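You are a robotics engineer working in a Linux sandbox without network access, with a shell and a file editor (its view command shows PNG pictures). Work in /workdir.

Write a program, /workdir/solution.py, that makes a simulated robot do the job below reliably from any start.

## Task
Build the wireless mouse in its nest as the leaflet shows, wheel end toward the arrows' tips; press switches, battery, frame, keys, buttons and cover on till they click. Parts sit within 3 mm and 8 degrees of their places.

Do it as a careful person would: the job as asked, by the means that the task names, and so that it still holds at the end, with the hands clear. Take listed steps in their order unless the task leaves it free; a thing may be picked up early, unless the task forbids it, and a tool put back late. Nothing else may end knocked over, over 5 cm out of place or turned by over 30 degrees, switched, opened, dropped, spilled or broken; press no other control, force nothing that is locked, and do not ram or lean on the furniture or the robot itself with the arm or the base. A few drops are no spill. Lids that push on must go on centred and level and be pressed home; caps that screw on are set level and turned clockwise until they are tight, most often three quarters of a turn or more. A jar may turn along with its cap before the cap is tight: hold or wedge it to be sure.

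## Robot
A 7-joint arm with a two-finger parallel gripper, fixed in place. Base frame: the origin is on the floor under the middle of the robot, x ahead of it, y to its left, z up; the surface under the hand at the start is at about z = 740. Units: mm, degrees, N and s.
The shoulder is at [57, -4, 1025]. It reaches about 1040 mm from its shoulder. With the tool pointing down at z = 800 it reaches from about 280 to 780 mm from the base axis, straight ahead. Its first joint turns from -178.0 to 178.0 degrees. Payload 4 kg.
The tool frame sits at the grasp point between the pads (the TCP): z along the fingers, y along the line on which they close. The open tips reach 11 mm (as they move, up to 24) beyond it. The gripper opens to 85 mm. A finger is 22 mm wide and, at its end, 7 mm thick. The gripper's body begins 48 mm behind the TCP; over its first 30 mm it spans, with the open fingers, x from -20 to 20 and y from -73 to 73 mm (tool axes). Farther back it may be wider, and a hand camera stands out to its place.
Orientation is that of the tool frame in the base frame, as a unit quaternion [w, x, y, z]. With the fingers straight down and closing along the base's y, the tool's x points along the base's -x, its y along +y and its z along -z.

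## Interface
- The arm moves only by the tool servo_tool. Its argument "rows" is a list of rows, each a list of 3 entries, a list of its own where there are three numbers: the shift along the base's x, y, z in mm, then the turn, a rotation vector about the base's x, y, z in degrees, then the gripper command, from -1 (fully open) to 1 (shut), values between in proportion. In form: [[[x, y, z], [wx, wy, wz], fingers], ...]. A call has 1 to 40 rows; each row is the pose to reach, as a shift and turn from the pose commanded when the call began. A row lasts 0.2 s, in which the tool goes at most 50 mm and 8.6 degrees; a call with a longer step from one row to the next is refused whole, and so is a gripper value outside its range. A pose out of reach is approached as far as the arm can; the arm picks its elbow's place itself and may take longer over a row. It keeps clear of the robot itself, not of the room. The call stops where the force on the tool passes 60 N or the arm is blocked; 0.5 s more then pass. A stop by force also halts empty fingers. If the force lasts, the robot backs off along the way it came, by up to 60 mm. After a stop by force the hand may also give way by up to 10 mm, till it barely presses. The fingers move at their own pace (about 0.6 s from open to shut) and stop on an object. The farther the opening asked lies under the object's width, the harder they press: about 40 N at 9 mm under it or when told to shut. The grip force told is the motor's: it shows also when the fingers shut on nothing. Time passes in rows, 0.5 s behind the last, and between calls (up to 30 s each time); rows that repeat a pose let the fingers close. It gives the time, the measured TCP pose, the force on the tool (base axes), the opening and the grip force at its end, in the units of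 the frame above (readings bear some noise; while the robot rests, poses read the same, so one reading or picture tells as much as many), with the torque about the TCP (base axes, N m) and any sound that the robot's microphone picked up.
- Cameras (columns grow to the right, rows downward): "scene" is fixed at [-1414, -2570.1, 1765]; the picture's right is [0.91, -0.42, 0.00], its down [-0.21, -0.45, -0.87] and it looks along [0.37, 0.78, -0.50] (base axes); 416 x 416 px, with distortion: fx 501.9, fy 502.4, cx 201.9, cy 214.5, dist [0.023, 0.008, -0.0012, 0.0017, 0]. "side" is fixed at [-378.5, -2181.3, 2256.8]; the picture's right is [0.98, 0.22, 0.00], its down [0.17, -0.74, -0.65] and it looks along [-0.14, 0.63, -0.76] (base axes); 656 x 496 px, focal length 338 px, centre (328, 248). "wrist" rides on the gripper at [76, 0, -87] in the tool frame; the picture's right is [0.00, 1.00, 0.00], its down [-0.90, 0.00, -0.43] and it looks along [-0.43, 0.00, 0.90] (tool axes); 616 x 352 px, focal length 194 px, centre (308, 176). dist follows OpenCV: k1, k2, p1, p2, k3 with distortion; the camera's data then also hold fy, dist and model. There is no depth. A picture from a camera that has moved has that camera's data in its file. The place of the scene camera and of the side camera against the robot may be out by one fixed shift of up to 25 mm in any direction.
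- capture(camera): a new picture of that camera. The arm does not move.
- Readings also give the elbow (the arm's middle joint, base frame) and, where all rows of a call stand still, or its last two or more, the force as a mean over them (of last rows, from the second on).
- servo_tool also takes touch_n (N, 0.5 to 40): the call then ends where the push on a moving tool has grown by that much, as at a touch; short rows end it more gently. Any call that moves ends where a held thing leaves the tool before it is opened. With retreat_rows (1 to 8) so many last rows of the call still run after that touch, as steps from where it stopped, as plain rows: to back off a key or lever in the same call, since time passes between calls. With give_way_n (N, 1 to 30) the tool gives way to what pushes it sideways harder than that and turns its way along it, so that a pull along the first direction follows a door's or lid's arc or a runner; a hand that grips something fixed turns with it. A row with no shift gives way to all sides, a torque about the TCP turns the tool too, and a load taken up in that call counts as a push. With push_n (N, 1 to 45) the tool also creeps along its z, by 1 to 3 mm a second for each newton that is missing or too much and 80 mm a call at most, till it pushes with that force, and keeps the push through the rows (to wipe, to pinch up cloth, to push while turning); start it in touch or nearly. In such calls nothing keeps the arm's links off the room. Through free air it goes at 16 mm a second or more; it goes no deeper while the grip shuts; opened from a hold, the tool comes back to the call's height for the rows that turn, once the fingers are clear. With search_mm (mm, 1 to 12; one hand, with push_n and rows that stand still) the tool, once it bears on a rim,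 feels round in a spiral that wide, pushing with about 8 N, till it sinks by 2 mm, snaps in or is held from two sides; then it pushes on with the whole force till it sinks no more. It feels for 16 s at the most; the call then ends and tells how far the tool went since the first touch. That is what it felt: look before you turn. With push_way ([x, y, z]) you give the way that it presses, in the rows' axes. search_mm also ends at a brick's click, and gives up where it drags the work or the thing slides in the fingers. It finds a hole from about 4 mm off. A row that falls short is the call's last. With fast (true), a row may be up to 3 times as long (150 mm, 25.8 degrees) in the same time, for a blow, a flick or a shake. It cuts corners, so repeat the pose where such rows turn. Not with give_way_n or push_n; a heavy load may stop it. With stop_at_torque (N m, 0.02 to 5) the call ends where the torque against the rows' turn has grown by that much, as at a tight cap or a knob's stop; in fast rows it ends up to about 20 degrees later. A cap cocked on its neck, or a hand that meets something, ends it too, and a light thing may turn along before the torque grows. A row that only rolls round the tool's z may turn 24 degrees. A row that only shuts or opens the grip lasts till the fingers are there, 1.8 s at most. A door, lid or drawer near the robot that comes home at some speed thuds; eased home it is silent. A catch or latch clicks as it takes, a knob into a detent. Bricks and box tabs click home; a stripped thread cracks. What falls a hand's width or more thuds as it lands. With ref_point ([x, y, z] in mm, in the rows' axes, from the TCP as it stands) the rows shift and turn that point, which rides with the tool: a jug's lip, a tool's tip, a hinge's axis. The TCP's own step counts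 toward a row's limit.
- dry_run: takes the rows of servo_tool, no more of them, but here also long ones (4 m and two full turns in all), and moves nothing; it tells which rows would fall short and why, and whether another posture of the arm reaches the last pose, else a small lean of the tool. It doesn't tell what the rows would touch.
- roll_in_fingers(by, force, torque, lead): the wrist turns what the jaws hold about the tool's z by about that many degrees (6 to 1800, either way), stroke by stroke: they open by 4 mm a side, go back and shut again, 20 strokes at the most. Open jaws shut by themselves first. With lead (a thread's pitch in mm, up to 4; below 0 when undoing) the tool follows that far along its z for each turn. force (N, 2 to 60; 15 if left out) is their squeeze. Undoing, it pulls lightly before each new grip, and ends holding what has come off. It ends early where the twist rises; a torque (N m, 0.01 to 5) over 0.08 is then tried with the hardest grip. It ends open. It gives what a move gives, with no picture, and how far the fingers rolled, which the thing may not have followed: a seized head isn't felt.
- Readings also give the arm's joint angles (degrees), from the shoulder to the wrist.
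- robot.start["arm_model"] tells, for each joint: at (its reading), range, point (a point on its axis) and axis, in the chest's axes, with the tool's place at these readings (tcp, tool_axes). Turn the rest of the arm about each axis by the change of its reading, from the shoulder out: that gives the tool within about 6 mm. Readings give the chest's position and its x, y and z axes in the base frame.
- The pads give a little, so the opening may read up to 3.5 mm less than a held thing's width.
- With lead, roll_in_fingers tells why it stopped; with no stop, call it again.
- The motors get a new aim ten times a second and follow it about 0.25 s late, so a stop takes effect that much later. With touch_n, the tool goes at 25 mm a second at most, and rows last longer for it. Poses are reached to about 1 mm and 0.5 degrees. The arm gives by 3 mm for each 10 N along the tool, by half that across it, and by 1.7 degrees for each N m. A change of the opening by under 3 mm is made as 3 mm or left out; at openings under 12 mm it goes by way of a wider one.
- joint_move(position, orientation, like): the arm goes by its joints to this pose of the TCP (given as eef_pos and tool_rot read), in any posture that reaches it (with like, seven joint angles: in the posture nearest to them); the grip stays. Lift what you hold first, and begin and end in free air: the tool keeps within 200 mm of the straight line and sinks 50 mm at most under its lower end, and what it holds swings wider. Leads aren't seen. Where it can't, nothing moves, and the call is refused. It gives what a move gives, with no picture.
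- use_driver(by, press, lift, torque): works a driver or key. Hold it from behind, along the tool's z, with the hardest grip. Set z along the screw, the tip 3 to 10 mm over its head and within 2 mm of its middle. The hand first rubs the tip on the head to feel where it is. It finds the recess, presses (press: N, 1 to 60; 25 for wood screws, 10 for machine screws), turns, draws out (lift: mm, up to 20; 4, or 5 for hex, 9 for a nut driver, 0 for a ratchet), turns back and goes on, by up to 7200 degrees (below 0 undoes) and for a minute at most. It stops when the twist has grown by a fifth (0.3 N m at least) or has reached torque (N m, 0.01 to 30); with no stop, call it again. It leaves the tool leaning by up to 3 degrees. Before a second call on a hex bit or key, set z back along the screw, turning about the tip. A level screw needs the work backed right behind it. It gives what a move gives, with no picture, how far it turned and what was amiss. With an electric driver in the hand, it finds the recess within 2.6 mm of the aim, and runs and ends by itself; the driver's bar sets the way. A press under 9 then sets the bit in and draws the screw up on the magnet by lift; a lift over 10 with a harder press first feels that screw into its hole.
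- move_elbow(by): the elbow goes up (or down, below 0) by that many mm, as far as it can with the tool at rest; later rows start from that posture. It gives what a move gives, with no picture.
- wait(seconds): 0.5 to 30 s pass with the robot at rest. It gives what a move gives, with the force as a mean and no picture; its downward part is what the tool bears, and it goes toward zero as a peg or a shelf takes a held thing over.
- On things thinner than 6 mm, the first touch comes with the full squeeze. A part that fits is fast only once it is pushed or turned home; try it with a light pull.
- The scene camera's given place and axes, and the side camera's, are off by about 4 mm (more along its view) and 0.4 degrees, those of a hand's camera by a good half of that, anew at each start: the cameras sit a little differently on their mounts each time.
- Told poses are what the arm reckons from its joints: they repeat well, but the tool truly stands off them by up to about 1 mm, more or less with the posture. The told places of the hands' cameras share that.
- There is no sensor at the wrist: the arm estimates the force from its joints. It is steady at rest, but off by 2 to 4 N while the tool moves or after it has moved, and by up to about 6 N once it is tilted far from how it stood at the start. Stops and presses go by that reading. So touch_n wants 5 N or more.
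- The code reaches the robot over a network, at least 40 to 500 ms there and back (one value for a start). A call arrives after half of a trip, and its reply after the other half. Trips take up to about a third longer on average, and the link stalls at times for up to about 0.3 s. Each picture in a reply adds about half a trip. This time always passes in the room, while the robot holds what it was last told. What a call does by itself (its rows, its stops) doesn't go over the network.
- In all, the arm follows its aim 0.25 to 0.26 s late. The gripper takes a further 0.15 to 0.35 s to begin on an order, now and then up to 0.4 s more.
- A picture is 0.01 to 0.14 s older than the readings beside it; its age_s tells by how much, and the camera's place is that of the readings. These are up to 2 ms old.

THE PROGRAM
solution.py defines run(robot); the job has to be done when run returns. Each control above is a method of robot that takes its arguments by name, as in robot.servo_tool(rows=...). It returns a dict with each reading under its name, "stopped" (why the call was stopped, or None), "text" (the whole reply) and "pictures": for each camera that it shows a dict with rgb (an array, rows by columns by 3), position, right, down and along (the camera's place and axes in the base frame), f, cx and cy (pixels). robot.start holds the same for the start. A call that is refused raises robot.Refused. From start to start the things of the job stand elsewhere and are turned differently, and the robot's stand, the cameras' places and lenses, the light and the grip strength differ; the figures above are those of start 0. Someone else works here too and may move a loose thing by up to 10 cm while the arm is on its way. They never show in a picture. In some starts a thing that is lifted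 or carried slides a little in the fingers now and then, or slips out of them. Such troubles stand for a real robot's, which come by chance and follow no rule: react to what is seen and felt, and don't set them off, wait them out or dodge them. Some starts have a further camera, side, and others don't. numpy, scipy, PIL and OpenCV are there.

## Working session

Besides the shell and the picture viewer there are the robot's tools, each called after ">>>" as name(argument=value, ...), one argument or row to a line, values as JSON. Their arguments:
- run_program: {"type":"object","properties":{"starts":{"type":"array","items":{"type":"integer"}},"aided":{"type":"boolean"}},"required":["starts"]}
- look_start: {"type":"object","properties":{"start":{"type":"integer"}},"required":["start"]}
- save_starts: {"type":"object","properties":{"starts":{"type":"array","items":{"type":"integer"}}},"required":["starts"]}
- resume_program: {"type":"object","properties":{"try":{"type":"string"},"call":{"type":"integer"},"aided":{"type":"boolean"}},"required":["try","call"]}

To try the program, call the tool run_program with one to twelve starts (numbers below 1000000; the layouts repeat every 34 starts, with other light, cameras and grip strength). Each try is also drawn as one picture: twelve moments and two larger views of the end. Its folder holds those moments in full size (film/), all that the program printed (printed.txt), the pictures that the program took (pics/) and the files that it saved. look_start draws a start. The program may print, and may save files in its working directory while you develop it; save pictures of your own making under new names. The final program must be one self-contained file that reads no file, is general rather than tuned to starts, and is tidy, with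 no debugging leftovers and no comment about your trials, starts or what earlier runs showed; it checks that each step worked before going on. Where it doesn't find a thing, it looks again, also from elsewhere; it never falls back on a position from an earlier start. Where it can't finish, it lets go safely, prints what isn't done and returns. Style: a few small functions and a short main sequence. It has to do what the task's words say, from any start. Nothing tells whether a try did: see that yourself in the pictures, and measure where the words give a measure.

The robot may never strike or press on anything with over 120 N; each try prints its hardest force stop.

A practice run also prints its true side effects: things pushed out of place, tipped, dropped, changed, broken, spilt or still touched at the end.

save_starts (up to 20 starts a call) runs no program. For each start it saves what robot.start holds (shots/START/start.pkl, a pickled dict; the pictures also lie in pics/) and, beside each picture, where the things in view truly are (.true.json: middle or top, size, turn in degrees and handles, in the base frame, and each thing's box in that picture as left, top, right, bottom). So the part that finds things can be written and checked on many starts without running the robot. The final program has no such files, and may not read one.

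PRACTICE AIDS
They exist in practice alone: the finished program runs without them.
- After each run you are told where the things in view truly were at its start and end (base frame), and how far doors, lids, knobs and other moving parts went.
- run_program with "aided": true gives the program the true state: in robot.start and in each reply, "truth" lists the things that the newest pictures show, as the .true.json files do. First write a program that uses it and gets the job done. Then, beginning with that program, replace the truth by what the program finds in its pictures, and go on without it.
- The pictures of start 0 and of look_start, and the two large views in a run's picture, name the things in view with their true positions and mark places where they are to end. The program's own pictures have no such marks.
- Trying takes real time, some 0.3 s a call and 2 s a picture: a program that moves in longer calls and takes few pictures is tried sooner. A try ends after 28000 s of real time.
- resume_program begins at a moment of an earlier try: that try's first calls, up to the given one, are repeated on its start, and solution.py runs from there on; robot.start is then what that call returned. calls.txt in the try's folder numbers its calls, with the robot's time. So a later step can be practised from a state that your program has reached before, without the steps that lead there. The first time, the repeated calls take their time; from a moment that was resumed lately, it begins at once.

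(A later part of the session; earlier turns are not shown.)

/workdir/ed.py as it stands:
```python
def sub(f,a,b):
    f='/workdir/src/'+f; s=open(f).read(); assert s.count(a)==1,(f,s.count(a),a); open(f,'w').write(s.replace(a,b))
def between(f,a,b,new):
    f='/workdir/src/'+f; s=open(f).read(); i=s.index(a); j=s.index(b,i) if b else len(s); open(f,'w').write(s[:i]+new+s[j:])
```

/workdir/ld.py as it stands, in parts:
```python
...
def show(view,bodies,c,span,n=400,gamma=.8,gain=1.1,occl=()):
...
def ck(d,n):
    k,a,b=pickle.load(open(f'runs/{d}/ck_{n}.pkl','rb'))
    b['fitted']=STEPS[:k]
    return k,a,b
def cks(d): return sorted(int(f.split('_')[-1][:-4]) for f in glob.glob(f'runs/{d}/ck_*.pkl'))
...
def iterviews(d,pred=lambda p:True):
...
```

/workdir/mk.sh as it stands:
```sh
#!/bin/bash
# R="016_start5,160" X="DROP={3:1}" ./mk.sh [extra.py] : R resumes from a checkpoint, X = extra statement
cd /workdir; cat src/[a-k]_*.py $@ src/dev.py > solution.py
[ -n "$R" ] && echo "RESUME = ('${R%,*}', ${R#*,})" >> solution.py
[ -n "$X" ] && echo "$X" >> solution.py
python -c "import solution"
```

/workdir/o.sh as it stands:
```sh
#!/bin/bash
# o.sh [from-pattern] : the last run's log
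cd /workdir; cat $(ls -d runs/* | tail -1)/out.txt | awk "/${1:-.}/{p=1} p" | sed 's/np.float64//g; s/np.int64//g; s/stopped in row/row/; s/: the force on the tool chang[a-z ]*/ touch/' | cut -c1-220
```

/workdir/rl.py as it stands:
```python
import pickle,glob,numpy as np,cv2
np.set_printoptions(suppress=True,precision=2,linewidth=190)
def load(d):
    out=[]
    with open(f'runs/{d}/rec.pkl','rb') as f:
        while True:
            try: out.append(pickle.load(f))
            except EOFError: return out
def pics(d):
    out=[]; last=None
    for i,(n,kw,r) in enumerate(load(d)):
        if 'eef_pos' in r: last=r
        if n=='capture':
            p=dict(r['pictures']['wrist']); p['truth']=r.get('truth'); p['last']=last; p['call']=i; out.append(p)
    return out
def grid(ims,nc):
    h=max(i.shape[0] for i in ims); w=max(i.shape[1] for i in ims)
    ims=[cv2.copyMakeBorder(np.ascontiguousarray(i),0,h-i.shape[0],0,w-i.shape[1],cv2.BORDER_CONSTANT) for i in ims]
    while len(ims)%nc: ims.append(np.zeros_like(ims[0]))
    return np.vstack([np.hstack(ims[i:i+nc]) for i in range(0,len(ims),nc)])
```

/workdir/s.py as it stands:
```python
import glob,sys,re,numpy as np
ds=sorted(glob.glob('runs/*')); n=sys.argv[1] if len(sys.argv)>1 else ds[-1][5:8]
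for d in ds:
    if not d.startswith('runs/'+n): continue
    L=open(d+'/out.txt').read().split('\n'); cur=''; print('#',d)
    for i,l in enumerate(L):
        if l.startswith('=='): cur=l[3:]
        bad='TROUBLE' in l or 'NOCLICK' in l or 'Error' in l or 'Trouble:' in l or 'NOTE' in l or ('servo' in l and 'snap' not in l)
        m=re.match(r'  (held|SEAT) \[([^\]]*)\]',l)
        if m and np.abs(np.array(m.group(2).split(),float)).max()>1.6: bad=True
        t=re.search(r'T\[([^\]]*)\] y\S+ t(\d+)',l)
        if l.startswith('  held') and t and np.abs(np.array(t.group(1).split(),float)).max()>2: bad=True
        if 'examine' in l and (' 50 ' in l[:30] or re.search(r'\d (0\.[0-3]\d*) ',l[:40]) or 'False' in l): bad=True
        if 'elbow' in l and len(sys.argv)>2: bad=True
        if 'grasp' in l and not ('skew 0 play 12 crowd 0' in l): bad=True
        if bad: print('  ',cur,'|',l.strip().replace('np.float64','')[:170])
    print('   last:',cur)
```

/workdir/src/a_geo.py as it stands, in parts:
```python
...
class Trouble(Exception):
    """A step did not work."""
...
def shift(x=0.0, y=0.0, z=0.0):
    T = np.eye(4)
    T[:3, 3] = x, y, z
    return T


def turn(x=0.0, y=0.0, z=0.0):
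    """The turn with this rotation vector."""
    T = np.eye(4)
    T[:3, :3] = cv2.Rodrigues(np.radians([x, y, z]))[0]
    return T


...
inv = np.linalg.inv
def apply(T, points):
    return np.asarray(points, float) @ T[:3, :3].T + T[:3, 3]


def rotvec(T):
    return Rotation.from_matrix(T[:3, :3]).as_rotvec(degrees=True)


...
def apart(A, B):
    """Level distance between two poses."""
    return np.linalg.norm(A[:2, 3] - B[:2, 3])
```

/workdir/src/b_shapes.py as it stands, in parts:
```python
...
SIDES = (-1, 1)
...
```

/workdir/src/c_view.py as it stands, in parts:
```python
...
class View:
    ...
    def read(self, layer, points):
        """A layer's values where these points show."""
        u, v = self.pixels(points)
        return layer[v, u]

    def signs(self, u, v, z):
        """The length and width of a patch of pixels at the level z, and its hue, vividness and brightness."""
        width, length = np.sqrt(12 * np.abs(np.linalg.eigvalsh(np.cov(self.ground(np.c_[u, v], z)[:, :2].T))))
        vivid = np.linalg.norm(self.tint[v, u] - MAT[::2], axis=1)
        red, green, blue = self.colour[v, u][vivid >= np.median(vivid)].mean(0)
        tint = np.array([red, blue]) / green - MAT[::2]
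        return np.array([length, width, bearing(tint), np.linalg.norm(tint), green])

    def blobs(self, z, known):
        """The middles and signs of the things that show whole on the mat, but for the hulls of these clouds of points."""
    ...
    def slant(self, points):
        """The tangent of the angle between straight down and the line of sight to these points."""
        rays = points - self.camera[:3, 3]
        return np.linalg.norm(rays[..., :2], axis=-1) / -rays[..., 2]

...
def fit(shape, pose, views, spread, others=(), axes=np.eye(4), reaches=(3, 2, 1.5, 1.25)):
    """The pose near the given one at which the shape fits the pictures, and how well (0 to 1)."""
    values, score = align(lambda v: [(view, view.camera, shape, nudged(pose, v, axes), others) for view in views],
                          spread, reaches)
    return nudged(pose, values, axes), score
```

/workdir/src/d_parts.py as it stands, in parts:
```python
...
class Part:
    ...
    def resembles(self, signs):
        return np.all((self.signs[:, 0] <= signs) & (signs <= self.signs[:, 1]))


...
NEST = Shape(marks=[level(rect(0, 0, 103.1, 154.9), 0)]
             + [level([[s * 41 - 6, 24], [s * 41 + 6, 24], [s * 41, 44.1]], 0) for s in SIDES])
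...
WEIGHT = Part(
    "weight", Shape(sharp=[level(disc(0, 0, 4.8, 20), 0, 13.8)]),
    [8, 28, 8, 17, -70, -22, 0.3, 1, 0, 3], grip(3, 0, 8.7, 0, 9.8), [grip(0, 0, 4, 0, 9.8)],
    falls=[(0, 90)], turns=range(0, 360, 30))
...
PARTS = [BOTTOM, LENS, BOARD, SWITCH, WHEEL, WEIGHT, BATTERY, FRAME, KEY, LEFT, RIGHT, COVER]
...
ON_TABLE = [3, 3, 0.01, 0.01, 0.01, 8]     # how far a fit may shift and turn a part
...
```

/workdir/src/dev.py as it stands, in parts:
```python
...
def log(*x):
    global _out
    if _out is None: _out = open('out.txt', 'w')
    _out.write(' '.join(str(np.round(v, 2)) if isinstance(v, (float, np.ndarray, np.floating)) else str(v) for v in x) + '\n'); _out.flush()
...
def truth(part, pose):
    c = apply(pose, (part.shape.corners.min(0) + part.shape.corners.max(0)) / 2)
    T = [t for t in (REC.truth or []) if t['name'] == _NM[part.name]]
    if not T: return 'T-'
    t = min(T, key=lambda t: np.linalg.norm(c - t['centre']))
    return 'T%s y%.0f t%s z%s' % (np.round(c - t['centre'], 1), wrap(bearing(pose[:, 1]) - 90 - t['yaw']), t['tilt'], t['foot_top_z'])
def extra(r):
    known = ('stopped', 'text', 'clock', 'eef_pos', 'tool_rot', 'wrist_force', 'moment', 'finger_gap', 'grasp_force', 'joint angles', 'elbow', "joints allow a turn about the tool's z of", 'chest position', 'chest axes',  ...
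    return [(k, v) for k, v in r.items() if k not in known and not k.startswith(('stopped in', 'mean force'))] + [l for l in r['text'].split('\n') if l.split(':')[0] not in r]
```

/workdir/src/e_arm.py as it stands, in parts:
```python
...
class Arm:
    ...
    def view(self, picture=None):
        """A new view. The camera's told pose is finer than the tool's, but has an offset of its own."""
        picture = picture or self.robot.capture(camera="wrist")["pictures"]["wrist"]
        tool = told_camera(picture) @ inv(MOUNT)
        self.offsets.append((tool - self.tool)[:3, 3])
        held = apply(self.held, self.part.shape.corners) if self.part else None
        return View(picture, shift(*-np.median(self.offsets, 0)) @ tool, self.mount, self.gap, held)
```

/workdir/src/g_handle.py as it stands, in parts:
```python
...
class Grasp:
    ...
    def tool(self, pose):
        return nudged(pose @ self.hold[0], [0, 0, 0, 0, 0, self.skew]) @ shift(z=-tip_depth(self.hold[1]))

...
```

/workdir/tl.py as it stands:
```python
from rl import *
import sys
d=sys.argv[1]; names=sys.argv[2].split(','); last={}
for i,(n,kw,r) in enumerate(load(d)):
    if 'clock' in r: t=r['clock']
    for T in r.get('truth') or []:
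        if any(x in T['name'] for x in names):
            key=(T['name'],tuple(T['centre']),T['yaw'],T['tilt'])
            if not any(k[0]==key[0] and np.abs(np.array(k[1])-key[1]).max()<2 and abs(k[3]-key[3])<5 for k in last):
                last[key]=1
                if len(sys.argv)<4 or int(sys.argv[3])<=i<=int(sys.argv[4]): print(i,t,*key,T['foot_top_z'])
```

```bash
cd /workdir; ./o.sh | grep -E "==|TROUBLE|changed|on nest|SEAT|HOME|grasp|Error|line " | grep -v "skew 0 play 12 crowd 0" | cut -c1-190
```

```text
== weight call 574
  TROUBLE 583 it has slid in the fingers t 1400.5 in nest [  -9.89 -224.62   44.93]
  TROUBLE 601 it has slid in the fingers t 1436.0 in nest [   5.09 -118.76   45.03]
  TROUBLE 623 DROPPED t 1482.2 in nest [-18.76   5.96  80.03]
  changed [(36), (10)]
  SEAT [ 0.28  0.09 -0.71] -1.02 0.51 T[ 0.3 -0.2 -0.2] y-7 t0 z[752.0, 766.0]
== weight call 656
  TROUBLE 684 DROPPED t 1610.9 in nest [-24.88 -34.14  80.93]
  changed [(38), (44)]
  SEAT [ 0.19  0.67 -0.47] -0.33 0.44 T[ 0.6 -0.8 -0. ] y33 t0 z[752.0, 766.0]
== weight call 738
  SEAT [-0.33  0.39 -1.03] 0.69 0.52 T[-0.  -0.3 -0.6] y-48 t0 z[752.0, 766.0]
== battery call 766
  TROUBLE 778 DROPPED t 1813.8 in nest [27.26 25.15 78.03]
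  changed [(2201), (1966)]
  on nest 0.48 0.6 [31.17 16.84  8.  ] [31.91 17.19 10.89] -168.79 [ 0.15 -0.37  0.92] T[-0.6 -0.7 -2.9] y-5 t32 z[750.0, 777.0]
  SEAT [-0.37  0.49  1.59] -0.44 0.71 T[ 0.7 -0.8  0.4] y180 t0 z[754.0, 767.0]
  HOME [-0.23  0.89  0.12] -0.18 0.65 T[ 0.  -0.6 -0.1] y180 t0 z[753.0, 766.0]
== frame call 833
  TROUBLE 845 DROPPED t 1972.8 in nest [-1.81 43.87 71.03]
  changed [(8354), (8079)]
  on nest 0.32 0.55 [-1.16 42.41  6.  ] [-2.39 49.79  7.03] -84.2 [-0.01 -0.    1.  ] T[-3.8  1.6 -7.8] y-6 t14 z[742.0, 787.0]
  grasp skew 30 play 12 crowd 0.0 [644.97 -11.11  -0.2 ] 57.6
  TROUBLE 855 it has been moved t 2020.5 in nest [ 1.01 53.63 46.83]
  changed [(8229), (8199)]
  on nest 0.33 0.54 [-1.36 42.33  6.  ] [-0.2  51.11  9.46] -84.32 [ 0.03 -0.02  1.  ] T[-1.3  1.  -5.4] y-6 t14 z[742.0, 787.0]
  grasp skew 15 play 12 crowd 0.0 [634.3  -26.46  58.56] 57.6
  SEAT [-0.07  0.84  2.15] -0.02 0.67 T[ 0.1 -0.9  0.7] y-0 t0 z[759.0, 775.0]
  HOME [0.25 0.73 0.91] 0.04 0.68 T[ 0.3 -1.2  0.5] y-0 t0 z[758.0, 774.0]
== key call 907
  TROUBLE 961 DROPPED t 2313.3 in nest [-17.35  21.66  81.43]
  changed [(667), (603)]
  on nest 0.7 0.6 [-16.68  26.78  24.  ] [-15.18  26.91  27.25] -248.42 [ 0.03 -0.01  1.  ] T[ 1.  -0.5 -0.6] y180 t0 z[770.0, 786.0]
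  SEAT [ 0.14  0.71 -0.22] 1.0 0.79 T[ 0.9 -0.3 -0.6] y1 t0 z[770.0, 786.0]
== key call 1002
  TROUBLE 1082 DROPPED t 2604.4 in nest [25.72  6.77 84.23]
  changed [(797), (808)]
  on nest 0.69 0.6 [11.62  5.69 23.  ] [12.15  4.19 25.31] -108.37 [-0.04  0.96 -0.28] T[ 0.2 -0.9 -1.5] y-171 t105 z[770.0, 783.0]
  TROUBLE 1095 the fingers missed it t 2638.0 in nest [13.35 -1.66 55.63]
  changed [(1188), (1020)]
  on nest 0.68 0.44 [13.08  6.49 31.  ] [14.55  5.59 25.3 ] -138.4 [ 0.05  0.98 -0.19] T[-0.1 -0.6 -0.5] y164 t102 z[770.0, 782.0]
  SEAT [0.13 0.59 1.33] 0.47 0.63 T[ 0.7 -0.4 -0. ] y-180 t0 z[771.0, 787.0]
  HOME [ 0.22  0.53 -0.28] -0.05 0.66 T[ 0.7 -0.5 -0.7] y180 t0 z[770.0, 786.0]
== left button call 1178
  TROUBLE 1193 DROPPED t 2867.8 in nest [ 0.05 12.05 69.83]
  changed [(4), (155)]
  File "solution.py", line 1297, in run
  File "solution.py", line 1292, in resumed
  File "solution.py", line 1232, in build
  File "solution.py", line 1217, in install
  File "solution.py", line 1063, in pick_up
  File "solution.py", line 868, in locate
```

```bash
cd /workdir && ./o.sh | grep -E "held" | head -8 | cut -c1-200; ./o.sh | grep -n -B8 -A3 "60 N\|passe" | cut -c1-200 | head -40; ./o.sh "== left" | cut -c1-180 | tail -22 | head -14; python tl.py 032_start2 'scroll wheel,left mouse' 830 1300; ls -l --time-style=full-iso runs/032_start2/ck_* | awk '{print $7,$9}'
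```

```text
  held [-0.17  0.19  0.  ] [ 0.03  0.03 -0.04] 0.57 slid [-2.8   0.08  4.52] 3.47 0.77 T[ 0.2 -0.2  0.7] y103 t1 z[762.0, 776.0]
  held [-0.29  0.07  0.  ] [0.01 0.03 0.01] 0.53 slid [-2.71  0.09  4.13] 2.75 0.75 T[-0.1 -0.4 -0.3] y111 t0 z[762.0, 776.0]
  held [-0.29  0.05  0.  ] [ 0.01  0.02 -0.02] 0.56 slid [-2.61  0.04  3.94] 2.33 0.74 T[ 0.6 -1.2 -0.3] y120 t1 z[762.0, 776.0]
  held [-0.19  0.15  0.  ] [ 0.02  0.02 -0.02] 0.52 slid [-2.73  0.04  4.37] 3.31 0.72 T[ 0.7 -1.   0. ] y-6 t2 z[762.0, 776.0]
  held [0.8  0.06 0.  ] [ 0.01  0.01 -0.06] 0.57 slid [-0.11 -0.04  2.98] 8.9 0.69 T[ 0.3 -0.6  0.1] y-6 t2 z[776.0, 791.0]
  held [-0.61  0.25  0.  ] [ 0.04  0.02 -0.03] 0.55 slid [-2.45  0.18  3.07] 2.54 0.66 T[ 0.7 -1.1 -0.5] y160 t1 z[762.0, 777.0]
  held [-0.14  0.25  0.  ] [ 0.04  0.03 -0.04] 0.56 slid [-2.68  0.09  4.51] 3.82 0.74 T[ 0.9 -1.  -0. ] y33 t0 z[762.0, 776.0]
  held [ 0.32 -0.04  0.  ] [0.01 0.01 0.03] 0.59 slid [-1.56 -0.14  3.71] 5.64 0.75 T[ 0.1 -0.5 -0.1] y33 t0 z[776.0, 790.0]
169-  white [0.86 0.  ]
170-  grasp skew 0 play 12 crowd 0.0 [647.27  89.22   0.  ] 6.7
171-  grip t 2595.3 7.2 6.7 [-0.19 -0.59  0.55] hover 0.8 [-0.24  0.11  0.27]
172-  held [ 0.18 -0.21  0.  ] [-0.02 -0.02 -0.51] 0.72 slid [-0.86 -0.21  1.57] -0.28 0.72 T[ 0.2 -0.8 -0.3] y0 t2 z[761.0, 777.0]
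173-  TROUBLE 1082 DROPPED t 2604.4 in nest [25.72  6.77 84.23]
174-  changed [(797), (808)]
175-  on nest 0.69 0.6 [11.62  5.69 23.  ] [12.15  4.19 25.31] -108.37 [-0.04  0.96 -0.28] T[ 0.2 -0.9 -1.5] y-171 t105 z[770.0, 783.0]
176-  grasp skew 0 play 12 crowd 0.0 [589.01  18.18  -0.  ] 15.1
177:    servo [] [0. 0. 0.] row 1: the force on the tool passe [0.1, -1.2, 1.4] 0.0 [('stops so far', '1, the hardest at 60 N')]
178-  grip t 2638.0 0.0 15.1 [-1.16  0.7   3.15] hover 0.65 [ 0.01 -0.13 -0.25]
179-  TROUBLE 1095 the fingers missed it t 2638.0 in nest [13.35 -1.66 55.63]
180:    servo [] [0. 0. 0.]  [0.2, -1.4, 0.8] 8.0 [('stops so far', '1, the hardest at 60 N')]
181:    servo [] [ 0.6  0.3 -0.1]  [-1.6, -2.0, -1.7] 8.0 [('stops so far', '1, the hardest at 60 N')]
182:    servo [] [ 0.35  0.12 -0.27]  [-1.6, -2.0, -1.7] 85.2 [('stops so far', '1, the hardest at 60 N')]
183:    servo [] [-0.13  0.21  0.33]  [-1.1, -2.6, -1.6] 85.2 [('stops so far', '1, the hardest at 60 N')]
184:    servo [] [-0.2  -0.39 -0.37]  [-1.1, -1.0, -0.4] 85.2 [('stops so far', '1, the hardest at 60 N')]
185-  changed [(1188), (1020)]
186-  on nest 0.68 0.44 [13.08  6.49 31.  ] [14.55  5.59 25.3 ] -138.4 [ 0.05  0.98 -0.19] T[-0.1 -0.6 -0.5] y164 t102 z[770.0, 782.0]
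187-  grasp skew 0 play 12 crowd 0.0 [598.38 -78.41   0.  ] 6.7
188:    servo [] [-0.05 -0.39 -0.18]  [-1.1, -0.9, -0.3] 18.4 [('stops so far', '1, the hardest at 60 N')]
189:    servo [] [ 0.28  0.28 -0.12]  [-1.0, 0.2, -0.5] 18.4 [('stops so far', '1, the hardest at 60 N')]
190:    servo [7] [-0.19  0.32  1.38]  [-0.5, -0.6, 3.5] 18.4 [('stops so far', '1, the hardest at 60 N')]
191:    servo [] [0.06 0.14 1.04]  [-2.0, -2.2, 4.3] 7.2 [('stops so far', '1, the hardest at 60 N')]
192-  grip t 2669.3 7.2 6.7 [0.11 0.19 1.38] hover 0.8 [-0.26 -0.05 -0.3 ]
193:    servo [] [-0.29 -0.08 -0.92]  [-0.5, -1.4, -1.0] 7.2 [('stops so far', '1, the hardest at 60 N')]
194-  spot [540.   360.   740.17] -25 0.01
195:    servo [] [ 0.06 -0.22 -0.04]  [-0.3, -1.2, 0.3] 7.2 [('stops so far', '1, the hardest at 60 N')]
196:    servo [5] [-0.14  0.08 -0.24]  [-0.4, -0.5, -0.5] 7.2 [('stops so far', '1, the hardest at 60 N')]
197:    servo [5] [0. 0. 0.] row 8 touch[-0.2, -1.5, 1.6] 7.2 [('stops so far', '1, the hardest at 60 N')]
198:    servo [] [-0.1  0.   0. ]  [-0.3, -1.6, 1.2] 18.8 [('stops so far', '1, the hardest at 60 N')]
199:    servo [] [ 0.02 -0.2   0.  ]  [-2.5, -1.1, -2.5] 18.8 [('stops so far', '1, the hardest at 60 N')]
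200:    servo [] [-0.08 -0.25 -0.3 ]  [-2.5, -1.0, -2.5] 84.8 [('stops so far', '1, the hardest at 60 N')]
201:    servo [] [-0.13  0.44 -0.27]  [0.7, -0.9, -1.8] 84.8 [('stops so far', '1, the hardest at 60 N')]
202:    servo [] [-0.12 -0.35 -0.27]  [0.1, -1.0, -1.2] 84.8 [('stops so far', '1, the hardest at 60 N')]
203-  examine key 14 2 0.63 True [544.8  361.13 744.47] -82.4 0.0 T[ 0.4 -0.4  0.5] y176 t90 z[740.0, 749.0]
204:    servo [] [0.58 0.55 0.63]  [-0.1, -1.5, -0.1] 84.8 [('stops so far', '1, the hardest at 60 N')]
205:    servo [] [ 0.25  0.12 -0.04]  [-1.0, 0.0, -1.4] 84.8 [('stops so far', '1, the hardest at 60 N')]
206:    servo [] [-0.02 -0.15 -0.77]  [-0.4, -2.3, 0.4] 84.8 [('stops so far', '1, the hardest at 60 N')]
207-  white [-0.18  0.05]
208-  grasp skew 0 play 12 crowd 0.0 [608.14 -24.44 -12.  ] 6.7
    servo [] [0.24 0.27 0.53]  [-0.6, -2.4, -1.1] 85.2 [('stops so far', '1, the hardest at 60 N')]
  examine left button 50 1 0.47 True [490.18 399.66 740.17] -220.82 1.0 T[  58.1 -117.2    7.1] y14 t162 z[727.0, 756.0]
Traceback (most recent call last):
  File "solution.py", line 1297, in run
    try: resumed() if RESUME else _run(REC)
         ~~~~~~~^^
  File "solution.py", line 1292, in resumed
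    log('####'); build(bench, k)
                 ~~~~~^^^^^^^^^^
  File "solution.py", line 1232, in build
    install(bench, step)
    ~~~~~~~^^^^^^^^^^^^^
  File "solution.py", line 1217, in install
    pick_up(bench, step.part, step.hold, recover(bench, step.part) if attempt else None)
1188 2855.8 left mouse button (668.0, 263.0, 770.0) 76.0 1 [762.0, 779.0]
1190 2861.9 left mouse button (519.0, 413.0, 809.0) -58.0 1 [800.0, 817.0]
1191 2864.4 left mouse button (471.0, 443.0, 809.0) -95.0 1 [800.0, 818.0]
1192 2866.3 left mouse button (432.0, 517.0, 741.0) 124.0 163 [727.0, 756.0]
00:54:08.878978890 runs/032_start2/ck_1002.pkl
00:59:46.034424035 runs/032_start2/ck_1178.pkl
00:40:41.822475420 runs/032_start2/ck_574.pkl
00:42:15.579258152 runs/032_start2/ck_656.pkl
00:44:16.826465765 runs/032_start2/ck_738.pkl
00:44:59.246942751 runs/032_start2/ck_766.pkl
00:47:14.322887066 runs/032_start2/ck_833.pkl
00:51:50.366445397 runs/032_start2/ck_907.pkl
```

```bash
cd /workdir && sed -i "s/k.startswith(('stopped in', 'mean force'))/k.startswith(('stopped in', 'mean force', 'stops so'))/" src/dev.py && cat > t1.py <<'E'
from ld import *
d='032_start2'
V=list(iterviews(d,lambda p:574<=p['call']<=760 and 8<p['gap']<24))
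ims=[]
for v in V[:8]:
    T=[t for t in v.truth if 'weight' in t['name']]; t=min(T,key=lambda t:np.linalg.norm(t['centre']-v.tool[:3,3]))
    print(v.call,v.gap,t)
    pose=shift(*t['centre'])@shift(z=-6.9)
    pose,s=fit(WEIGHT.shape,pose,[v],ON_TABLE)
    ims.append(show(v,[(WEIGHT.shape,pose)],t['centre'],30,n=300))
cv2.imwrite('v/a.png',grid(ims,4))
E
python t1.py
```

```text
579 22.0 {'name': 'brass weight', 'centre': [294.0, 280.0, 747.0], 'size': [10.0, 10.0, 14.0], 'yaw': -45.0, 'tilt': 0, 'foot_top_z': [740.0, 754.0]}
583 10.0 {'name': 'brass weight', 'centre': [295.0, 279.0, 769.0], 'size': [10.0, 10.0, 14.0], 'yaw': -45.0, 'tilt': 1, 'foot_top_z': [762.0, 776.0]}
597 21.6 {'name': 'brass weight', 'centre': [380.0, 344.0, 747.0], 'size': [10.0, 10.0, 14.0], 'yaw': -56.0, 'tilt': 0, 'foot_top_z': [740.0, 754.0]}
601 10.0 {'name': 'brass weight', 'centre': [380.0, 343.0, 769.0], 'size': [10.0, 10.0, 14.0], 'yaw': -56.0, 'tilt': 0, 'foot_top_z': [762.0, 776.0]}
615 21.6 {'name': 'brass weight', 'centre': [332.0, 393.0, 747.0], 'size': [10.0, 10.0, 14.0], 'yaw': -56.0, 'tilt': 0, 'foot_top_z': [740.0, 754.0]}
619 10.0 {'name': 'brass weight', 'centre': [332.0, 393.0, 769.0], 'size': [10.0, 10.0, 14.0], 'yaw': -56.0, 'tilt': 1, 'foot_top_z': [762.0, 776.0]}
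638 21.6 {'name': 'brass weight', 'centre': [416.0, 485.0, 747.0], 'size': [10.0, 10.0, 14.0], 'yaw': 131.0, 'tilt': 0, 'foot_top_z': [740.0, 754.0]}
642 10.0 {'name': 'brass weight', 'centre': [416.0, 486.0, 769.0], 'size': [10.0, 10.0, 14.0], 'yaw': 131.0, 'tilt': 2, 'foot_top_z': [762.0, 776.0]}
```

View /workdir/v/a.png

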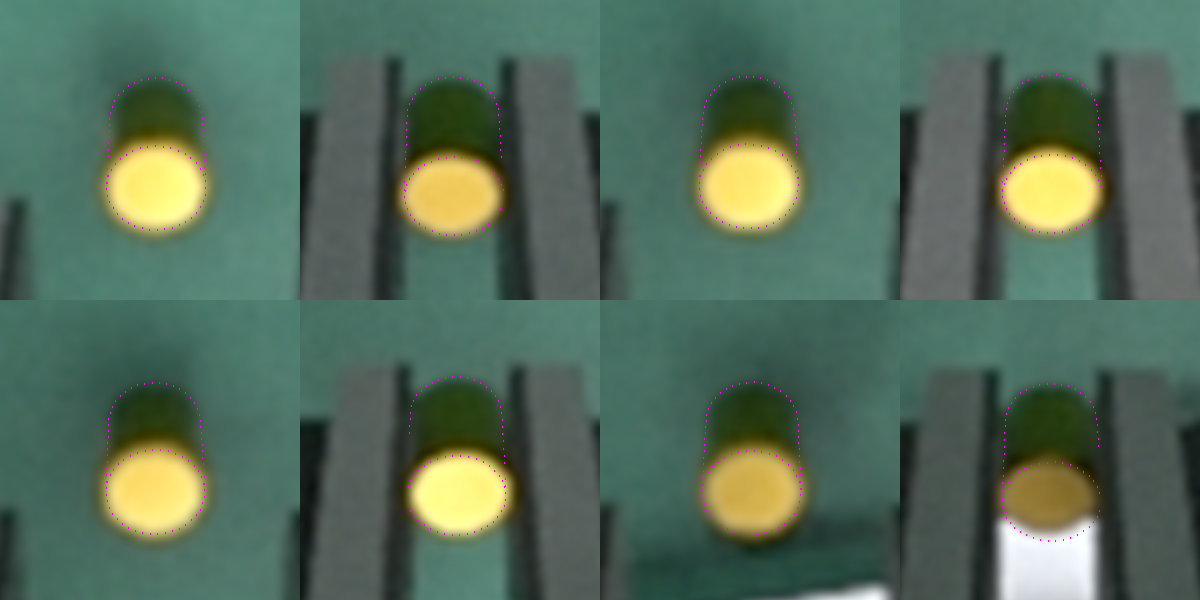

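```bash
cd /workdir && python - <<'E'
from ed import *
between('g_handle.py','    slid = [fit(','    arm.held = new','''    tilted, other = max((fit(arm.part.shape, view.tool @ shift(z=21) @ turn(y=12 * s) @ shift(z=-20) @ arm.held, [view],
                             [3, 0.3, 3, 0.3, 8, 2], axes=view.tool) for s in SIDES), key=lambda found: found[1])
    new = inv(view.tool) @ seen
    b = inv(view.tool) @ tilted, other
    log("  held", (new - arm.held)[:3, 3], rotvec(new @ inv(arm.held)), score, "slid", (b[0] - arm.held)[:3, 3], rotvec(b[0] @ inv(arm.held))[1], b[1], truth(arm.part, seen))
    if score < 0.3 or apart(seen, pose) > 2.2 or (other > score + 0.2 and np.linalg.norm(rotvec(inv(seen) @ tilted)) > 7):
        raise Trouble("it has slid in the fingers")
''')
E
./mk.sh
```

```text
(no output)
```

>>> run_program(
  starts=[3,6,9,10,11,12],
  aided=true,
)

```text
start 3: the program ran to its end; ended at 1660 s after 781 calls; force stops 0; side effects: none; picture: runs/033_start3/film.png
truly, at the start (base frame, mm): mouse bottom middle [373.0, 384.0, 749.0], turned 126.0 degrees; sensor lens middle [496.0, 519.0, 746.0], turned -25.0 degrees; mouse board middle [395.0, 561.0, 757.0], turned -60.0 degrees; brass weight middle [660.0, 187.0, 747.0], turned 34.0 degrees; brass weight middle [491.0, 284.0, 747.0], turned -74.0 degrees; brass weight middle [420.0, 341.0, 747.0], turned -77.0 degrees; micro switch middle [445.0, 463.0, 743.0], turned -173.0 degrees; battery pack middle [828.0, 239.0, 746.0], turned -66.0 degrees; mouse frame middle [624.0, 307.0, 748.0], turned 166.0 degrees; speed key middle [584.0, 380.0, 743.0], turned 23.0 degrees; left mouse button middle [828.0, 435.0, 748.0], turned -137.0 degrees; right mouse button middle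 [661.0, 52.0, 748.0], turned 156.0 degrees; palm cover middle [419.0, 230.0, 748.0], turned -149.0 degrees; board rest middle [388.0, 557.0, 746.0], turned -60.0 degrees; mouse leaflet middle [647.0, 636.0, 873.0], turned -47.0 degrees; trackball board middle [834.0, 148.0, 757.0], turned -45.0 degrees
truly, at the end (base frame, mm): mouse bottom middle [534.0, 435.0, 759.0], turned -45.0 degrees; mouse board middle [545.0, 446.0, 763.0], turned -45.0 degrees; scroll wheel middle [557.0, 459.0, 766.0], turned 45.0 degrees; brass weight middle [518.0, 399.0, 759.0], turned -33.0 degrees; brass weight middle [508.0, 409.0, 759.0], turned -161.0 degrees; brass weight middle [497.0, 419.0, 759.0], turned -151.0 degrees; battery pack middle [518.0, 420.0, 759.0], turned -45.0 degrees; mouse frame middle [534.0, 435.0, 766.0], turned -45.0 degrees; speed key middle [535.0, 436.0, 778.0], turned 136.0 degrees; speed key middle [543.0, 444.0, 778.0], turned -44.0 degrees; left mouse button middle [539.0, 464.0, 778.0], turned -46.0 degrees; right mouse button middle [562.0, 440.0, 778.0], turned -45.0 degrees; palm cover middle [512.0, 413.0, 779.0], turned -45.0 degrees; board rest middle [388.0, 557.0, 746.0], turned -60.0 degrees; mouse leaflet middle [640.0, 650.0, 873.0], turned -47.0 degrees; wheel stand middle [336.0, 736.0, 750.0], turned -49.0 degrees

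start 6: the program ran to its end; ended at 1638 s after 776 calls; force stops 0; side effects: none; picture: runs/033_start6/film.png
truly, at the start (base frame, mm): mouse bottom middle [436.0, 44.0, 749.0], turned 5.0 degrees; mouse board middle [637.0, 133.0, 757.0], turned -68.0 degrees; scroll wheel middle [505.0, 196.0, 758.0], turned 5.0 degrees; brass weight middle [481.0, -127.0, 747.0], turned -90.0 degrees; battery pack middle [656.0, -331.0, 746.0], turned -16.0 degrees; mouse frame middle [564.0, -135.0, 748.0], turned -90.0 degrees; speed key middle [450.0, -150.0, 743.0], turned 86.0 degrees; left mouse button middle [696.0, -142.0, 748.0], turned -179.0 degrees; right mouse button middle [333.0, -318.0, 748.0], turned 171.0 degrees; palm cover middle [384.0, -210.0, 748.0], turned -53.0 degrees; wheel stand middle [505.0, 196.0, 750.0], turned -85.0 degrees
truly, at the end (base frame, mm): mouse bottom middle [585.0, -20.0, 759.0], turned -90.0 degrees; scroll wheel middle [619.0, -20.0, 766.0], turned 0.0 degrees; brass weight middle [548.0, -20.0, 759.0], turned -123.0 degrees; brass weight middle [548.0, -34.0, 759.0], turned -164.0 degrees; brass weight middle [548.0, -6.0, 759.0], turned 12.0 degrees; battery pack middle [563.0, -20.0, 759.0], turned 90.0 degrees; mouse frame middle [585.0, -20.0, 766.0], turned -90.0 degrees; speed key middle [598.0, -20.0, 778.0], turned 90.0 degrees; speed key middle [587.0, -20.0, 778.0], turned -89.0 degrees; left mouse button middle [609.0, -3.0, 778.0], turned -90.0 degrees; right mouse button middle [609.0, -37.0, 778.0], turned -89.0 degrees; palm cover middle [554.0, -20.0, 779.0], turned -90.0 degrees; board rest middle [630.0, 130.0, 746.0], turned -68.0 degrees; wheel stand middle [505.0, 196.0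, 750.0], turned -85.0 degrees; mouse leaflet middle [880.0, -27.0, 873.0], turned -92.0 degrees

start 9: the program ran to its end; ended at 971 s after 484 calls; force stops 0; side effects: none; picture: runs/033_start9/film.png
truly, at the start (base frame, mm): mouse bottom middle [548.0, 143.0, 749.0], turned -120.0 degrees; sensor lens middle [372.0, 195.0, 746.0], turned -166.0 degrees; mouse board middle [613.0, 251.0, 757.0], turned -86.0 degrees; scroll wheel middle [464.0, 333.0, 758.0], turned -17.0 degrees; brass weight middle [706.0, 153.0, 747.0], turned 115.0 degrees; brass weight middle [627.0, -245.0, 747.0], turned -14.0 degrees; brass weight middle [544.0, -220.0, 747.0], turned 101.0 degrees; micro switch middle [641.0, 353.0, 743.0], turned -41.0 degrees; micro switch middle [454.0, 15.0, 743.0], turned -120.0 degrees; micro switch middle [459.0, 234.0, 743.0], turned 1.0 degrees; battery pack middle [443.0, -147.0, 746.0], turned 134.0 degrees; mouse frame middle [524.0, -67.0, 748.0], turned 73.0 degrees; speed key middle [522.0, -326.0, 743.0], turned -62.0 degrees; speed key middle [463.0, 51.0, 743.0], turned -154.0 degrees; left mouse button middle [360.0, -97.0, 748.0], turned 74.0 degrees; right mouse button middle [523.0, -271.0, 748.0], turned 29.0 degrees
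truly, at the end (base frame, mm): mouse bottom middle [585.0, 30.0, 759.0], turned -90.0 degrees; sensor lens middle [581.0, 30.0, 759.0], turned 90.0 degrees; mouse board middle [601.0, 29.0, 763.0], turned -90.0 degrees; brass weight middle [548.0, 44.0, 759.0], turned 19.0 degrees; brass weight middle [548.0, 16.0, 759.0], turned -84.0 degrees; brass weight middle [548.0, 30.0, 759.0], turned 46.0 degrees; micro switch middle [596.0, 30.0, 763.0], turned 90.0 degrees; battery pack middle [564.0, 30.0, 759.0], turned 90.0 degrees; mouse frame middle [524.0, -67.0, 748.0], turned 73.0 degrees; speed key middle [463.0, 51.0, 743.0], turned -154.0 degrees; left mouse button middle [360.0, -97.0, 748.0], turned 74.0 degrees; right mouse button middle [523.0, -271.0, 748.0], turned 29.0 degrees; board rest middle [605.0, 251.0, 746.0], turned -86.0 degrees; trackball board middle [594.0, -385.0, 757.0], turned -90.0 degrees; board rest middle [594.0, -385.0, 746.0], turned -90.0 degrees; mouse leaflet middle [865.0, -6.0, 873.0], turned -89.0 degrees
~~~^^^^^^^^^^^^^
  File "solution.py", line 868, in locate
    raise Missing("it is nowhere to be seen")
<run_path>.Missing: it is nowhere to be seen

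start 10: the program ran to its end; ended at 1490 s after 721 calls; force stops 0; side effects: none; picture: runs/033_start10/film.png
truly, at the start (base frame, mm): mouse bottom middle [394.0, 10.0, 749.0], turned 138.0 degrees; sensor lens middle [415.0, 166.0, 746.0], turned 140.0 degrees; mouse board middle [667.0, 66.0, 757.0], turned -57.0 degrees; scroll wheel middle [706.0, 190.0, 758.0], turned 7.0 degrees; battery pack middle [365.0, -342.0, 746.0], turned -15.0 degrees; mouse frame middle [620.0, -302.0, 748.0], turned -178.0 degrees; left mouse button middle [505.0, -362.0, 748.0], turned 122.0 degrees; right mouse button middle [496.0, -210.0, 748.0], turned 108.0 degrees; palm cover middle [406.0, -230.0, 748.0], turned -167.0 degrees
truly, at the end (base frame, mm): mouse bottom middle [585.0, -120.0, 759.0], turned -90.0 degrees; mouse board middle [600.0, -121.0, 763.0], turned -90.0 degrees; scroll wheel middle [618.0, -120.0, 766.0], turned 0.0 degrees; brass weight middle [548.0, -121.0, 759.0], turned -151.0 degrees; brass weight middle [548.0, -106.0, 759.0], turned -61.0 degrees; brass weight middle [548.0, -134.0, 759.0], turned -92.0 degrees; battery pack middle [563.0, -120.0, 759.0], turned 90.0 degrees; mouse frame middle [585.0, -120.0, 766.0], turned -91.0 degrees; speed key middle [598.0, -121.0, 778.0], turned 90.0 degrees; speed key middle [586.0, -120.0, 778.0], turned -90.0 degrees; left mouse button middle [609.0, -104.0, 778.0], turned -91.0 degrees; right mouse button middle [608.0, -138.0, 778.0], turned -91.0 degrees; palm cover middle [554.0, -120.0, 779.0], turned -90.0 degrees; board rest middle [660.0, 62.0, 746.0], turned -57.0 degrees; mouse leaflet middle [870.0, -124.0, 873.0], turned -88.0 degrees; wheel stand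 middle [706.0, 190.0, 750.0], turned -83.0 degrees

start 11: the program ran to its end; ended at 1427 s after 756 calls; force stops 0; side effects: none; picture: runs/033_start11/film.png
truly, at the start (base frame, mm): mouse bottom middle [467.0, 232.0, 749.0], turned 72.0 degrees; sensor lens middle [572.0, 45.0, 746.0], turned -85.0 degrees; mouse board middle [428.0, 60.0, 757.0], turned -63.0 degrees; scroll wheel middle [606.0, 112.0, 758.0], turned 23.0 degrees; brass weight middle [398.0, -330.0, 747.0], turned -91.0 degrees; battery pack middle [509.0, -285.0, 746.0], turned -104.0 degrees; mouse frame middle [409.0, -63.0, 748.0], turned 129.0 degrees; speed key middle [503.0, -501.0, 743.0], turned -67.0 degrees; left mouse button middle [651.0, -279.0, 748.0], turned 149.0 degrees; right mouse button middle [693.0, -404.0, 748.0], turned -93.0 degrees; palm cover middle [534.0, -413.0, 748.0], turned 0.0 degrees; board rest middle [421.0, 56.0, 746.0], turned -63.0 degrees; wheel stand middle [606.0, 112.0, 750.0], turned -67.0 degrees
truly, at the end (base frame, mm): mouse bottom middle [585.0, -120.0, 759.0], turned -90.0 degrees; mouse board middle [600.0, -120.0, 763.0], turned -90.0 degrees; scroll wheel middle [618.0, -120.0, 766.0], turned 1.0 degrees; brass weight middle [548.0, -120.0, 759.0], turned -164.0 degrees; brass weight middle [548.0, -134.0, 759.0], turned -135.0 degrees; brass weight middle [548.0, -107.0, 759.0], turned -128.0 degrees; battery pack middle [563.0, -120.0, 759.0], turned -90.0 degrees; mouse frame middle [585.0, -120.0, 766.0], turned -90.0 degrees; speed key middle [587.0, -120.0, 778.0], turned 90.0 degrees; speed key middle [598.0, -120.0, 778.0], turned -91.0 degrees; left mouse button middle [609.0, -103.0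, 778.0], turned -91.0 degrees; right mouse button middle [609.0, -137.0, 778.0], turned -89.0 degrees; palm cover middle [554.0, -120.0, 779.0], turned -91.0 degrees; wheel stand middle [606.0, 113.0, 750.0], turned -67.0 degrees; mouse leaflet middle [831.0, -118.0, 873.0], turned -88.0 degrees; board rest middle [421.0, 56.0, 746.0], turned -63.0 degrees

start 12: the program ran to its end; ended at 976 s after 481 calls; force stops 0; side effects: none; picture: runs/033_start12/film.png
truly, at the start (base frame, mm): mouse bottom middle [415.0, 323.0, 749.0], turned -40.0 degrees; mouse board middle [515.0, 566.0, 757.0], turned -78.0 degrees; brass weight middle [484.0, 212.0, 747.0], turned -13.0 degrees; brass weight middle [470.0, 80.0, 747.0], turned -43.0 degrees; battery pack middle [581.0, 204.0, 746.0], turned -124.0 degrees; mouse frame middle [634.0, 297.0, 748.0], turned 146.0 degrees; speed key middle [660.0, 225.0, 743.0], turned 136.0 degrees; left mouse button middle [743.0, 135.0, 748.0], turned -78.0 degrees; right mouse button middle [650.0, 112.0, 748.0], turned 102.0 degrees; palm cover middle [723.0, 376.0, 748.0], turned -164.0 degrees; trackball board middle [869.0, 113.0, 757.0], turned -45.0 degrees; board rest middle [869.0, 113.0, 746.0], turned -45.0 degrees
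truly, at the end (base frame, mm): mouse bottom middle [569.0, 399.0, 759.0], turned -45.0 degrees; scroll wheel middle [592.0, 423.0, 766.0], turned 46.0 degrees; brass weight middle [844.0, 289.0, 747.0], turned -33.0 degrees; mouse frame middle [634.0, 297.0, 748.0], turned 146.0 degrees; speed key middle [703.0, 249.0, 743.0], turned -126.0 degrees; left mouse button middle [743.0, 135.0, 748.0], turned -78.0 degrees; right mouse button middle [650.0, 112.0, 748.0], turned 102.0 degrees; palm cover middle [723.0, 376.0, 748.0], turned -164.0 degrees; trackball board middle [869.0, 113.0, 757.0], turned -45.0 degrees; red ball middle [943.0, 187.0, 765.0], turned -45.0 degrees; board rest middle [869.0, 113.0, 746.0], turned -45.0 degrees; ball stand middle [943.0, 187.0, 744.0], turned -45.0 degrees; roller holder middle [961.0, 56.0, 748.0], turned -45.0 degrees; mouse leaflet middle [762.0, 575.0, 873.0], turned -49.0 degrees; stock pack middle [1087.0, 462.0, 815.0], turned -46.0 degrees; stock pack middle [1090.0, 458.0, 765.0], turned -45.0 degrees
~~~^^^^^^^^^^^^^
  File "solution.py", line 868, in locate
    raise Missing("it is nowhere to be seen")
<run_path>.Missing: it is nowhere to be seen
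```

```bash
cd /workdir; python s.py 033
```

```text
# runs/033_start10
   switch call 232 | TROUBLE 241 it slipped out of the fingers t 492.9 in nest [-135.64  -26.56  120.05]
   wheel call 282 | examine wheel 14 2 0.31 True [ 512.55 -212.72  753.24] -252.92 1.0 T-
   wheel call 282 | examine wheel 14 2 0.28 True [ 518.47 -353.78  749.09] -263.22 0.44 T-
   battery call 394 | SEAT [0.02 0.36 1.71] 0.43 0.82 T[ 0.1 -0.4  0.7] y-180 t0 z[754.0, 767.0]
   frame call 424 | SEAT [-0.15  0.37  1.7 ] -0.39 0.65 T[-0.7  0.2  0.4] y-0 t0 z[759.0, 775.0]
   key call 454 | TROUBLE 512 it slipped out of the fingers t 1045.2 in nest [ 308.21 -178.22   80.27]
   left button call 621 | SEAT [0.28 0.52 1.92] 0.14 0.82 T[-0.5 -0.4  0.7] y0 t0 z[771.0, 787.0]
   right button call 655 | SEAT [0.61 0.52 1.69] -1.27 0.75 T[-0.3  0.5  0.4] y-0 t0 z[771.0, 787.0]
   last: cover call 690
# runs/033_start11
   bottom call 47 | held [-0.67  0.13  0.02] [ 0.08 -0.11  0.42] 0.5 slid [-1.08  0.06  2.74] 10.54 0.31 T[-2.2 -0.4  0.6] y0 t0 z[762.0, 780.0]
   switch call 204 | held [-0.82 -0.08 -0.  ] [-0.01  0.01  0.04] 0.68 slid [-0.36 -0.16 -0.3 ] 2.77 0.74 T[-2.5  0.  -1.7] y-179 t0 z[763.0, 770.0]
   switch call 254 | held [-0.05  0.04  0.  ] [ 0.01  0.01 -0.12] 0.6 slid [-0.05  0.03  0.93] 13.22 0.63 T[-2.1 -0.2 -1.3] y-180 t0 z[763.0, 770.0]
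   wheel call 320 | examine wheel 14 2 0.25 True [ 658.15 -265.04  748.69] -266.49 0.44 T-
   frame call 438 | SEAT [0.45 0.32 1.83] -0.08 0.69 T[-1.4 -0.1  0.2] y-0 t0 z[759.0, 775.0]
   key call 516 | NOTE swing refused
   left button call 621 | TROUBLE 629 the fingers missed it t 1199.0 in nest [156.51  71.68  22.86]
   last: cover call 724
# runs/033_start12
   board call 90 | examine board 50 2 0.41 True [493.64 474.72 738.91] -41.91 1.0 T[-0.4 -0.4 -0.9] y0 t0 z[740.0, 749.0]
   switch call 278 | TOP 1.37 [ 1.06 -0.33  1.07] NOCLICK
   weight call 416 | NOTE survey
   weight call 416 | NOTE survey
   last: weight call 416
# runs/033_start3
   wheel call 287 | examine wheel 14 2 0.25 True [819.51 437.48 758.89] 60.65 1.0 T-
   frame call 442 | SEAT [-0.01 -0.22  2.03] -0.1 0.67 T[-0.6  0.2  0.7] y0 t0 z[759.0, 775.0]
   key call 475 | grasp skew 0 play 8 crowd 26.49 [656.69  34.33 -12.  ] 8.6
   left button call 647 | grasp skew 24 play 12 crowd 0.0 [879.67  38.37  50.  ] 55.6
   left button call 647 | servo [] [0. 0. 0.] stopped in row 1: the held thing left the too [-0.8, 2.8, 1.3] 0.0
   left button call 647 | TROUBLE 654 the fingers missed it t 1389.9 in nest [215.47 207.46  22.91]
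   left button call 647 | grasp skew 12 play 12 crowd 0.0 [883.32   8.75  40.  ] 55.6
   last: cover call 750
# runs/033_start6
   switch call 111 | grasp skew 0 play 5 crowd 52.72 [599.28 102.57  -0.  ] 12.6
   switch call 186 | SEAT [ 0.23 -0.68  1.64] -0.13 0.77 T[0.9 0.4 0.2] y-0 t0 z[761.0, 768.0]
   switch call 284 | SEAT [ 0.52 -0.73  2.02] 2.17 0.68 T[0.7 0.  0.6] y-179 t0 z[761.0, 768.0]
   battery call 436 | SEAT [0.3  0.49 2.12] -0.11 0.73 T[ 0.4 -0.4  0.5] y-180 t0 z[754.0, 767.0]
   frame call 470 | SEAT [0.17 1.   2.29] -0.04 0.68 T[ 0.5 -0.   0.4] y0 t0 z[759.0, 775.0]
   key call 500 | TROUBLE 510 it slipped out of the fingers t 1074.8 in nest [123.84  16.67 114.12]
   key call 500 | examine key 50 2 0.04 False [593.18 -93.78 739.68] -80.57 1.0 T[-41.8 -14.8   3.2] y28 t90 z[740.0, 749.0]
   key call 500 | grasp skew 0 play 8 crowd 69.0 [569.99 168.72 -12.  ] 6.7
   key call 500 | grasp skew 12 play 12 crowd 1.0 [580.   -88.38   0.  ] 15.1
   key call 500 | TROUBLE 538 the fingers missed it t 1139.1 in nest [66.55 50.49 22.22]
   key call 500 | grasp skew 0 play 5 crowd 53.43 [ 578.36 -157.9   -12.  ] 6.7
   left button call 678 | SEAT [-0.32  0.53  1.73] 1.08 0.78 T[-0.1  0.4 -0.2] y0 t0 z[771.0, 787.0]
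   right button call 710 | SEAT [-0.4   0.81  1.62] 0.27 0.87 T[ 0.2  0.7 -0.3] y0 t0 z[771.0, 787.0]
   last: cover call 743
# runs/033_start9
   battery call 386 | SEAT [0.19 0.84 1.87] 0.02 0.71 T[ 0.9 -0.6  0.8] y-180 t0 z[754.0, 767.0]
   frame call 422 | NOTE survey
   frame call 422 | NOTE survey
   last: frame call 422
```

```bash
cd /workdir && cat > t3.py <<'E'
from ld import *
d,name,x,y=sys.argv[1],sys.argv[2],float(sys.argv[3]),float(sys.argv[4])
part=[p for p in PARTS if p.name==name][0]
P=np.array([x,y,746.]); ims=[]; lo=int(sys.argv[5]) if len(sys.argv)>5 else 0
print(part.signs.T)
k,a,b=ck(d,cks(d)[-1]); known=[np.r_[b['edges'],apply(b['nest'],NEST.corners-[0,0,10])]]
for v in iterviews(d,lambda p:p['call']<48 or p['call']>=lo):
    if not v.read(v.open,P) or v.slant(P)>1.4: continue
    B=[(m,s) for m,s in v.blobs(746,known if v.call>48 else []) if np.linalg.norm(m-P)<25]
    print(v.call,round(v.slant(P),2),[(np.round(m[:2]),s,part.resembles(s)) for m,s in B])
    if len(ims)<8:
        ims.append(show(v,[],P,part.size.max()*2+40,n=300))
        v.rgb=v.rgb*(0.4+0.6*v.thing[...,None]); ims[-1]=np.vstack([ims[-1],show(v,[],P,part.size.max()*2+40,n=300)])
cv2.imwrite('v/a.png',grid(ims[:4],4))
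E
python t3.py 033_start9 frame 524 -67 420 | cut -c1-150; cp v/a.png v/b.png; python t3.py 033_start12 weight 844 289 416 | cut -c1-150
```

```text
[[ 98.    54.    15.     0.3    0.7 ]
 [128.    70.    40.     0.55   1.4 ]]
3 0.99 []
5 0.23 [(array([523., -65.]), array([111.91,  61.33,  29.78,   0.39,   1.05]), np.True_)]
7 0.76 []
13 1.1 []
15 0.43 []
17 0.45 []
19 1.12 []
23 0.55 []
25 0.6 []
34 0.88 []
36 0.88 []
38 0.95 []
40 0.65 []
43 0.82 []
424 0.1 []
426 0.87 [(array([522., -65.]), array([110.71,  66.66,  28.61,   0.41,   0.88]), np.True_)]
428 0.19 [(array([523., -66.]), array([112.06,  61.19,  29.91,   0.39,   1.09]), np.True_)]
430 0.89 [(array([523., -66.]), array([110.98,  63.83,  29.35,   0.39,   1.03]), np.True_)]
436 1.25 []
438 0.57 []
440 0.33 [(array([520., -65.]), array([113.53,  61.22,  30.  ,   0.39,   0.93]), np.True_)]
442 0.97 []
446 0.49 []
454 0.09 []
456 1.15 [(array([522., -66.]), array([111.95,  67.52,  28.22,   0.4 ,   0.84]), np.True_)]
458 0.34 [(array([523., -65.]), array([111.79,  62.41,  28.77,   0.4 ,   0.99]), np.True_)]
460 0.61 [(array([523., -66.]), array([110.68,  64.11,  30.03,   0.39,   1.08]), np.True_)]
466 0.92 []
468 0.3 [(array([520., -66.]), array([113.71,  61.32,  29.2 ,   0.4 ,   0.98]), np.True_)]
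470 0.62 []
472 1.29 []
476 0.67 []
478 0.51 []
484 0.09 []
[[  8.    8.  -70.    0.3   0. ]
 [ 28.   17.  -22.    1.    3. ]]
21 1.11 [(array([844., 291.]), array([ 22.09,  10.33, -39.21,   0.53,   0.83]), np.True_)]
23 0.46 [(array([846., 290.]), array([ 14.56,  12.5 , -34.29,   0.56,   1.13]), np.True_)]
25 0.85 [(array([848., 286.]), array([ 18.19,  11.64, -34.84,   0.54,   1.03]), np.True_)]
418 0.07 [(array([844., 289.]), array([11.15, 10.69,  8.9 ,  0.31,  1.69]), np.False_)]
440 0.87 [(array([844., 291.]), array([ 17.95,  11.66, -36.39,   0.55,   0.89]), np.True_)]
442 0.45 [(array([846., 289.]), array([ 13.83,  12.36, -36.34,   0.51,   1.18]), np.True_)]
444 1.09 [(array([849., 285.]), array([ 21.1 ,  10.47, -36.82,   0.53,   0.99]), np.True_)]
451 0.05 [(array([844., 289.]), array([11.3 , 10.86, -8.17,  0.31,  1.58]), np.False_)]
471 1.32 []
473 0.57 [(array([845., 291.]), array([ 16.04,  12.44, -34.46,   0.56,   1.02]), np.True_)]
475 0.66 [(array([848., 287.]), array([ 15.86,  12.19, -34.02,   0.55,   1.13]), np.True_)]
481 0.04 [(array([844., 289.]), array([ 11.43,  10.91, -11.97,   0.35,   1.73]), np.False_)]
```

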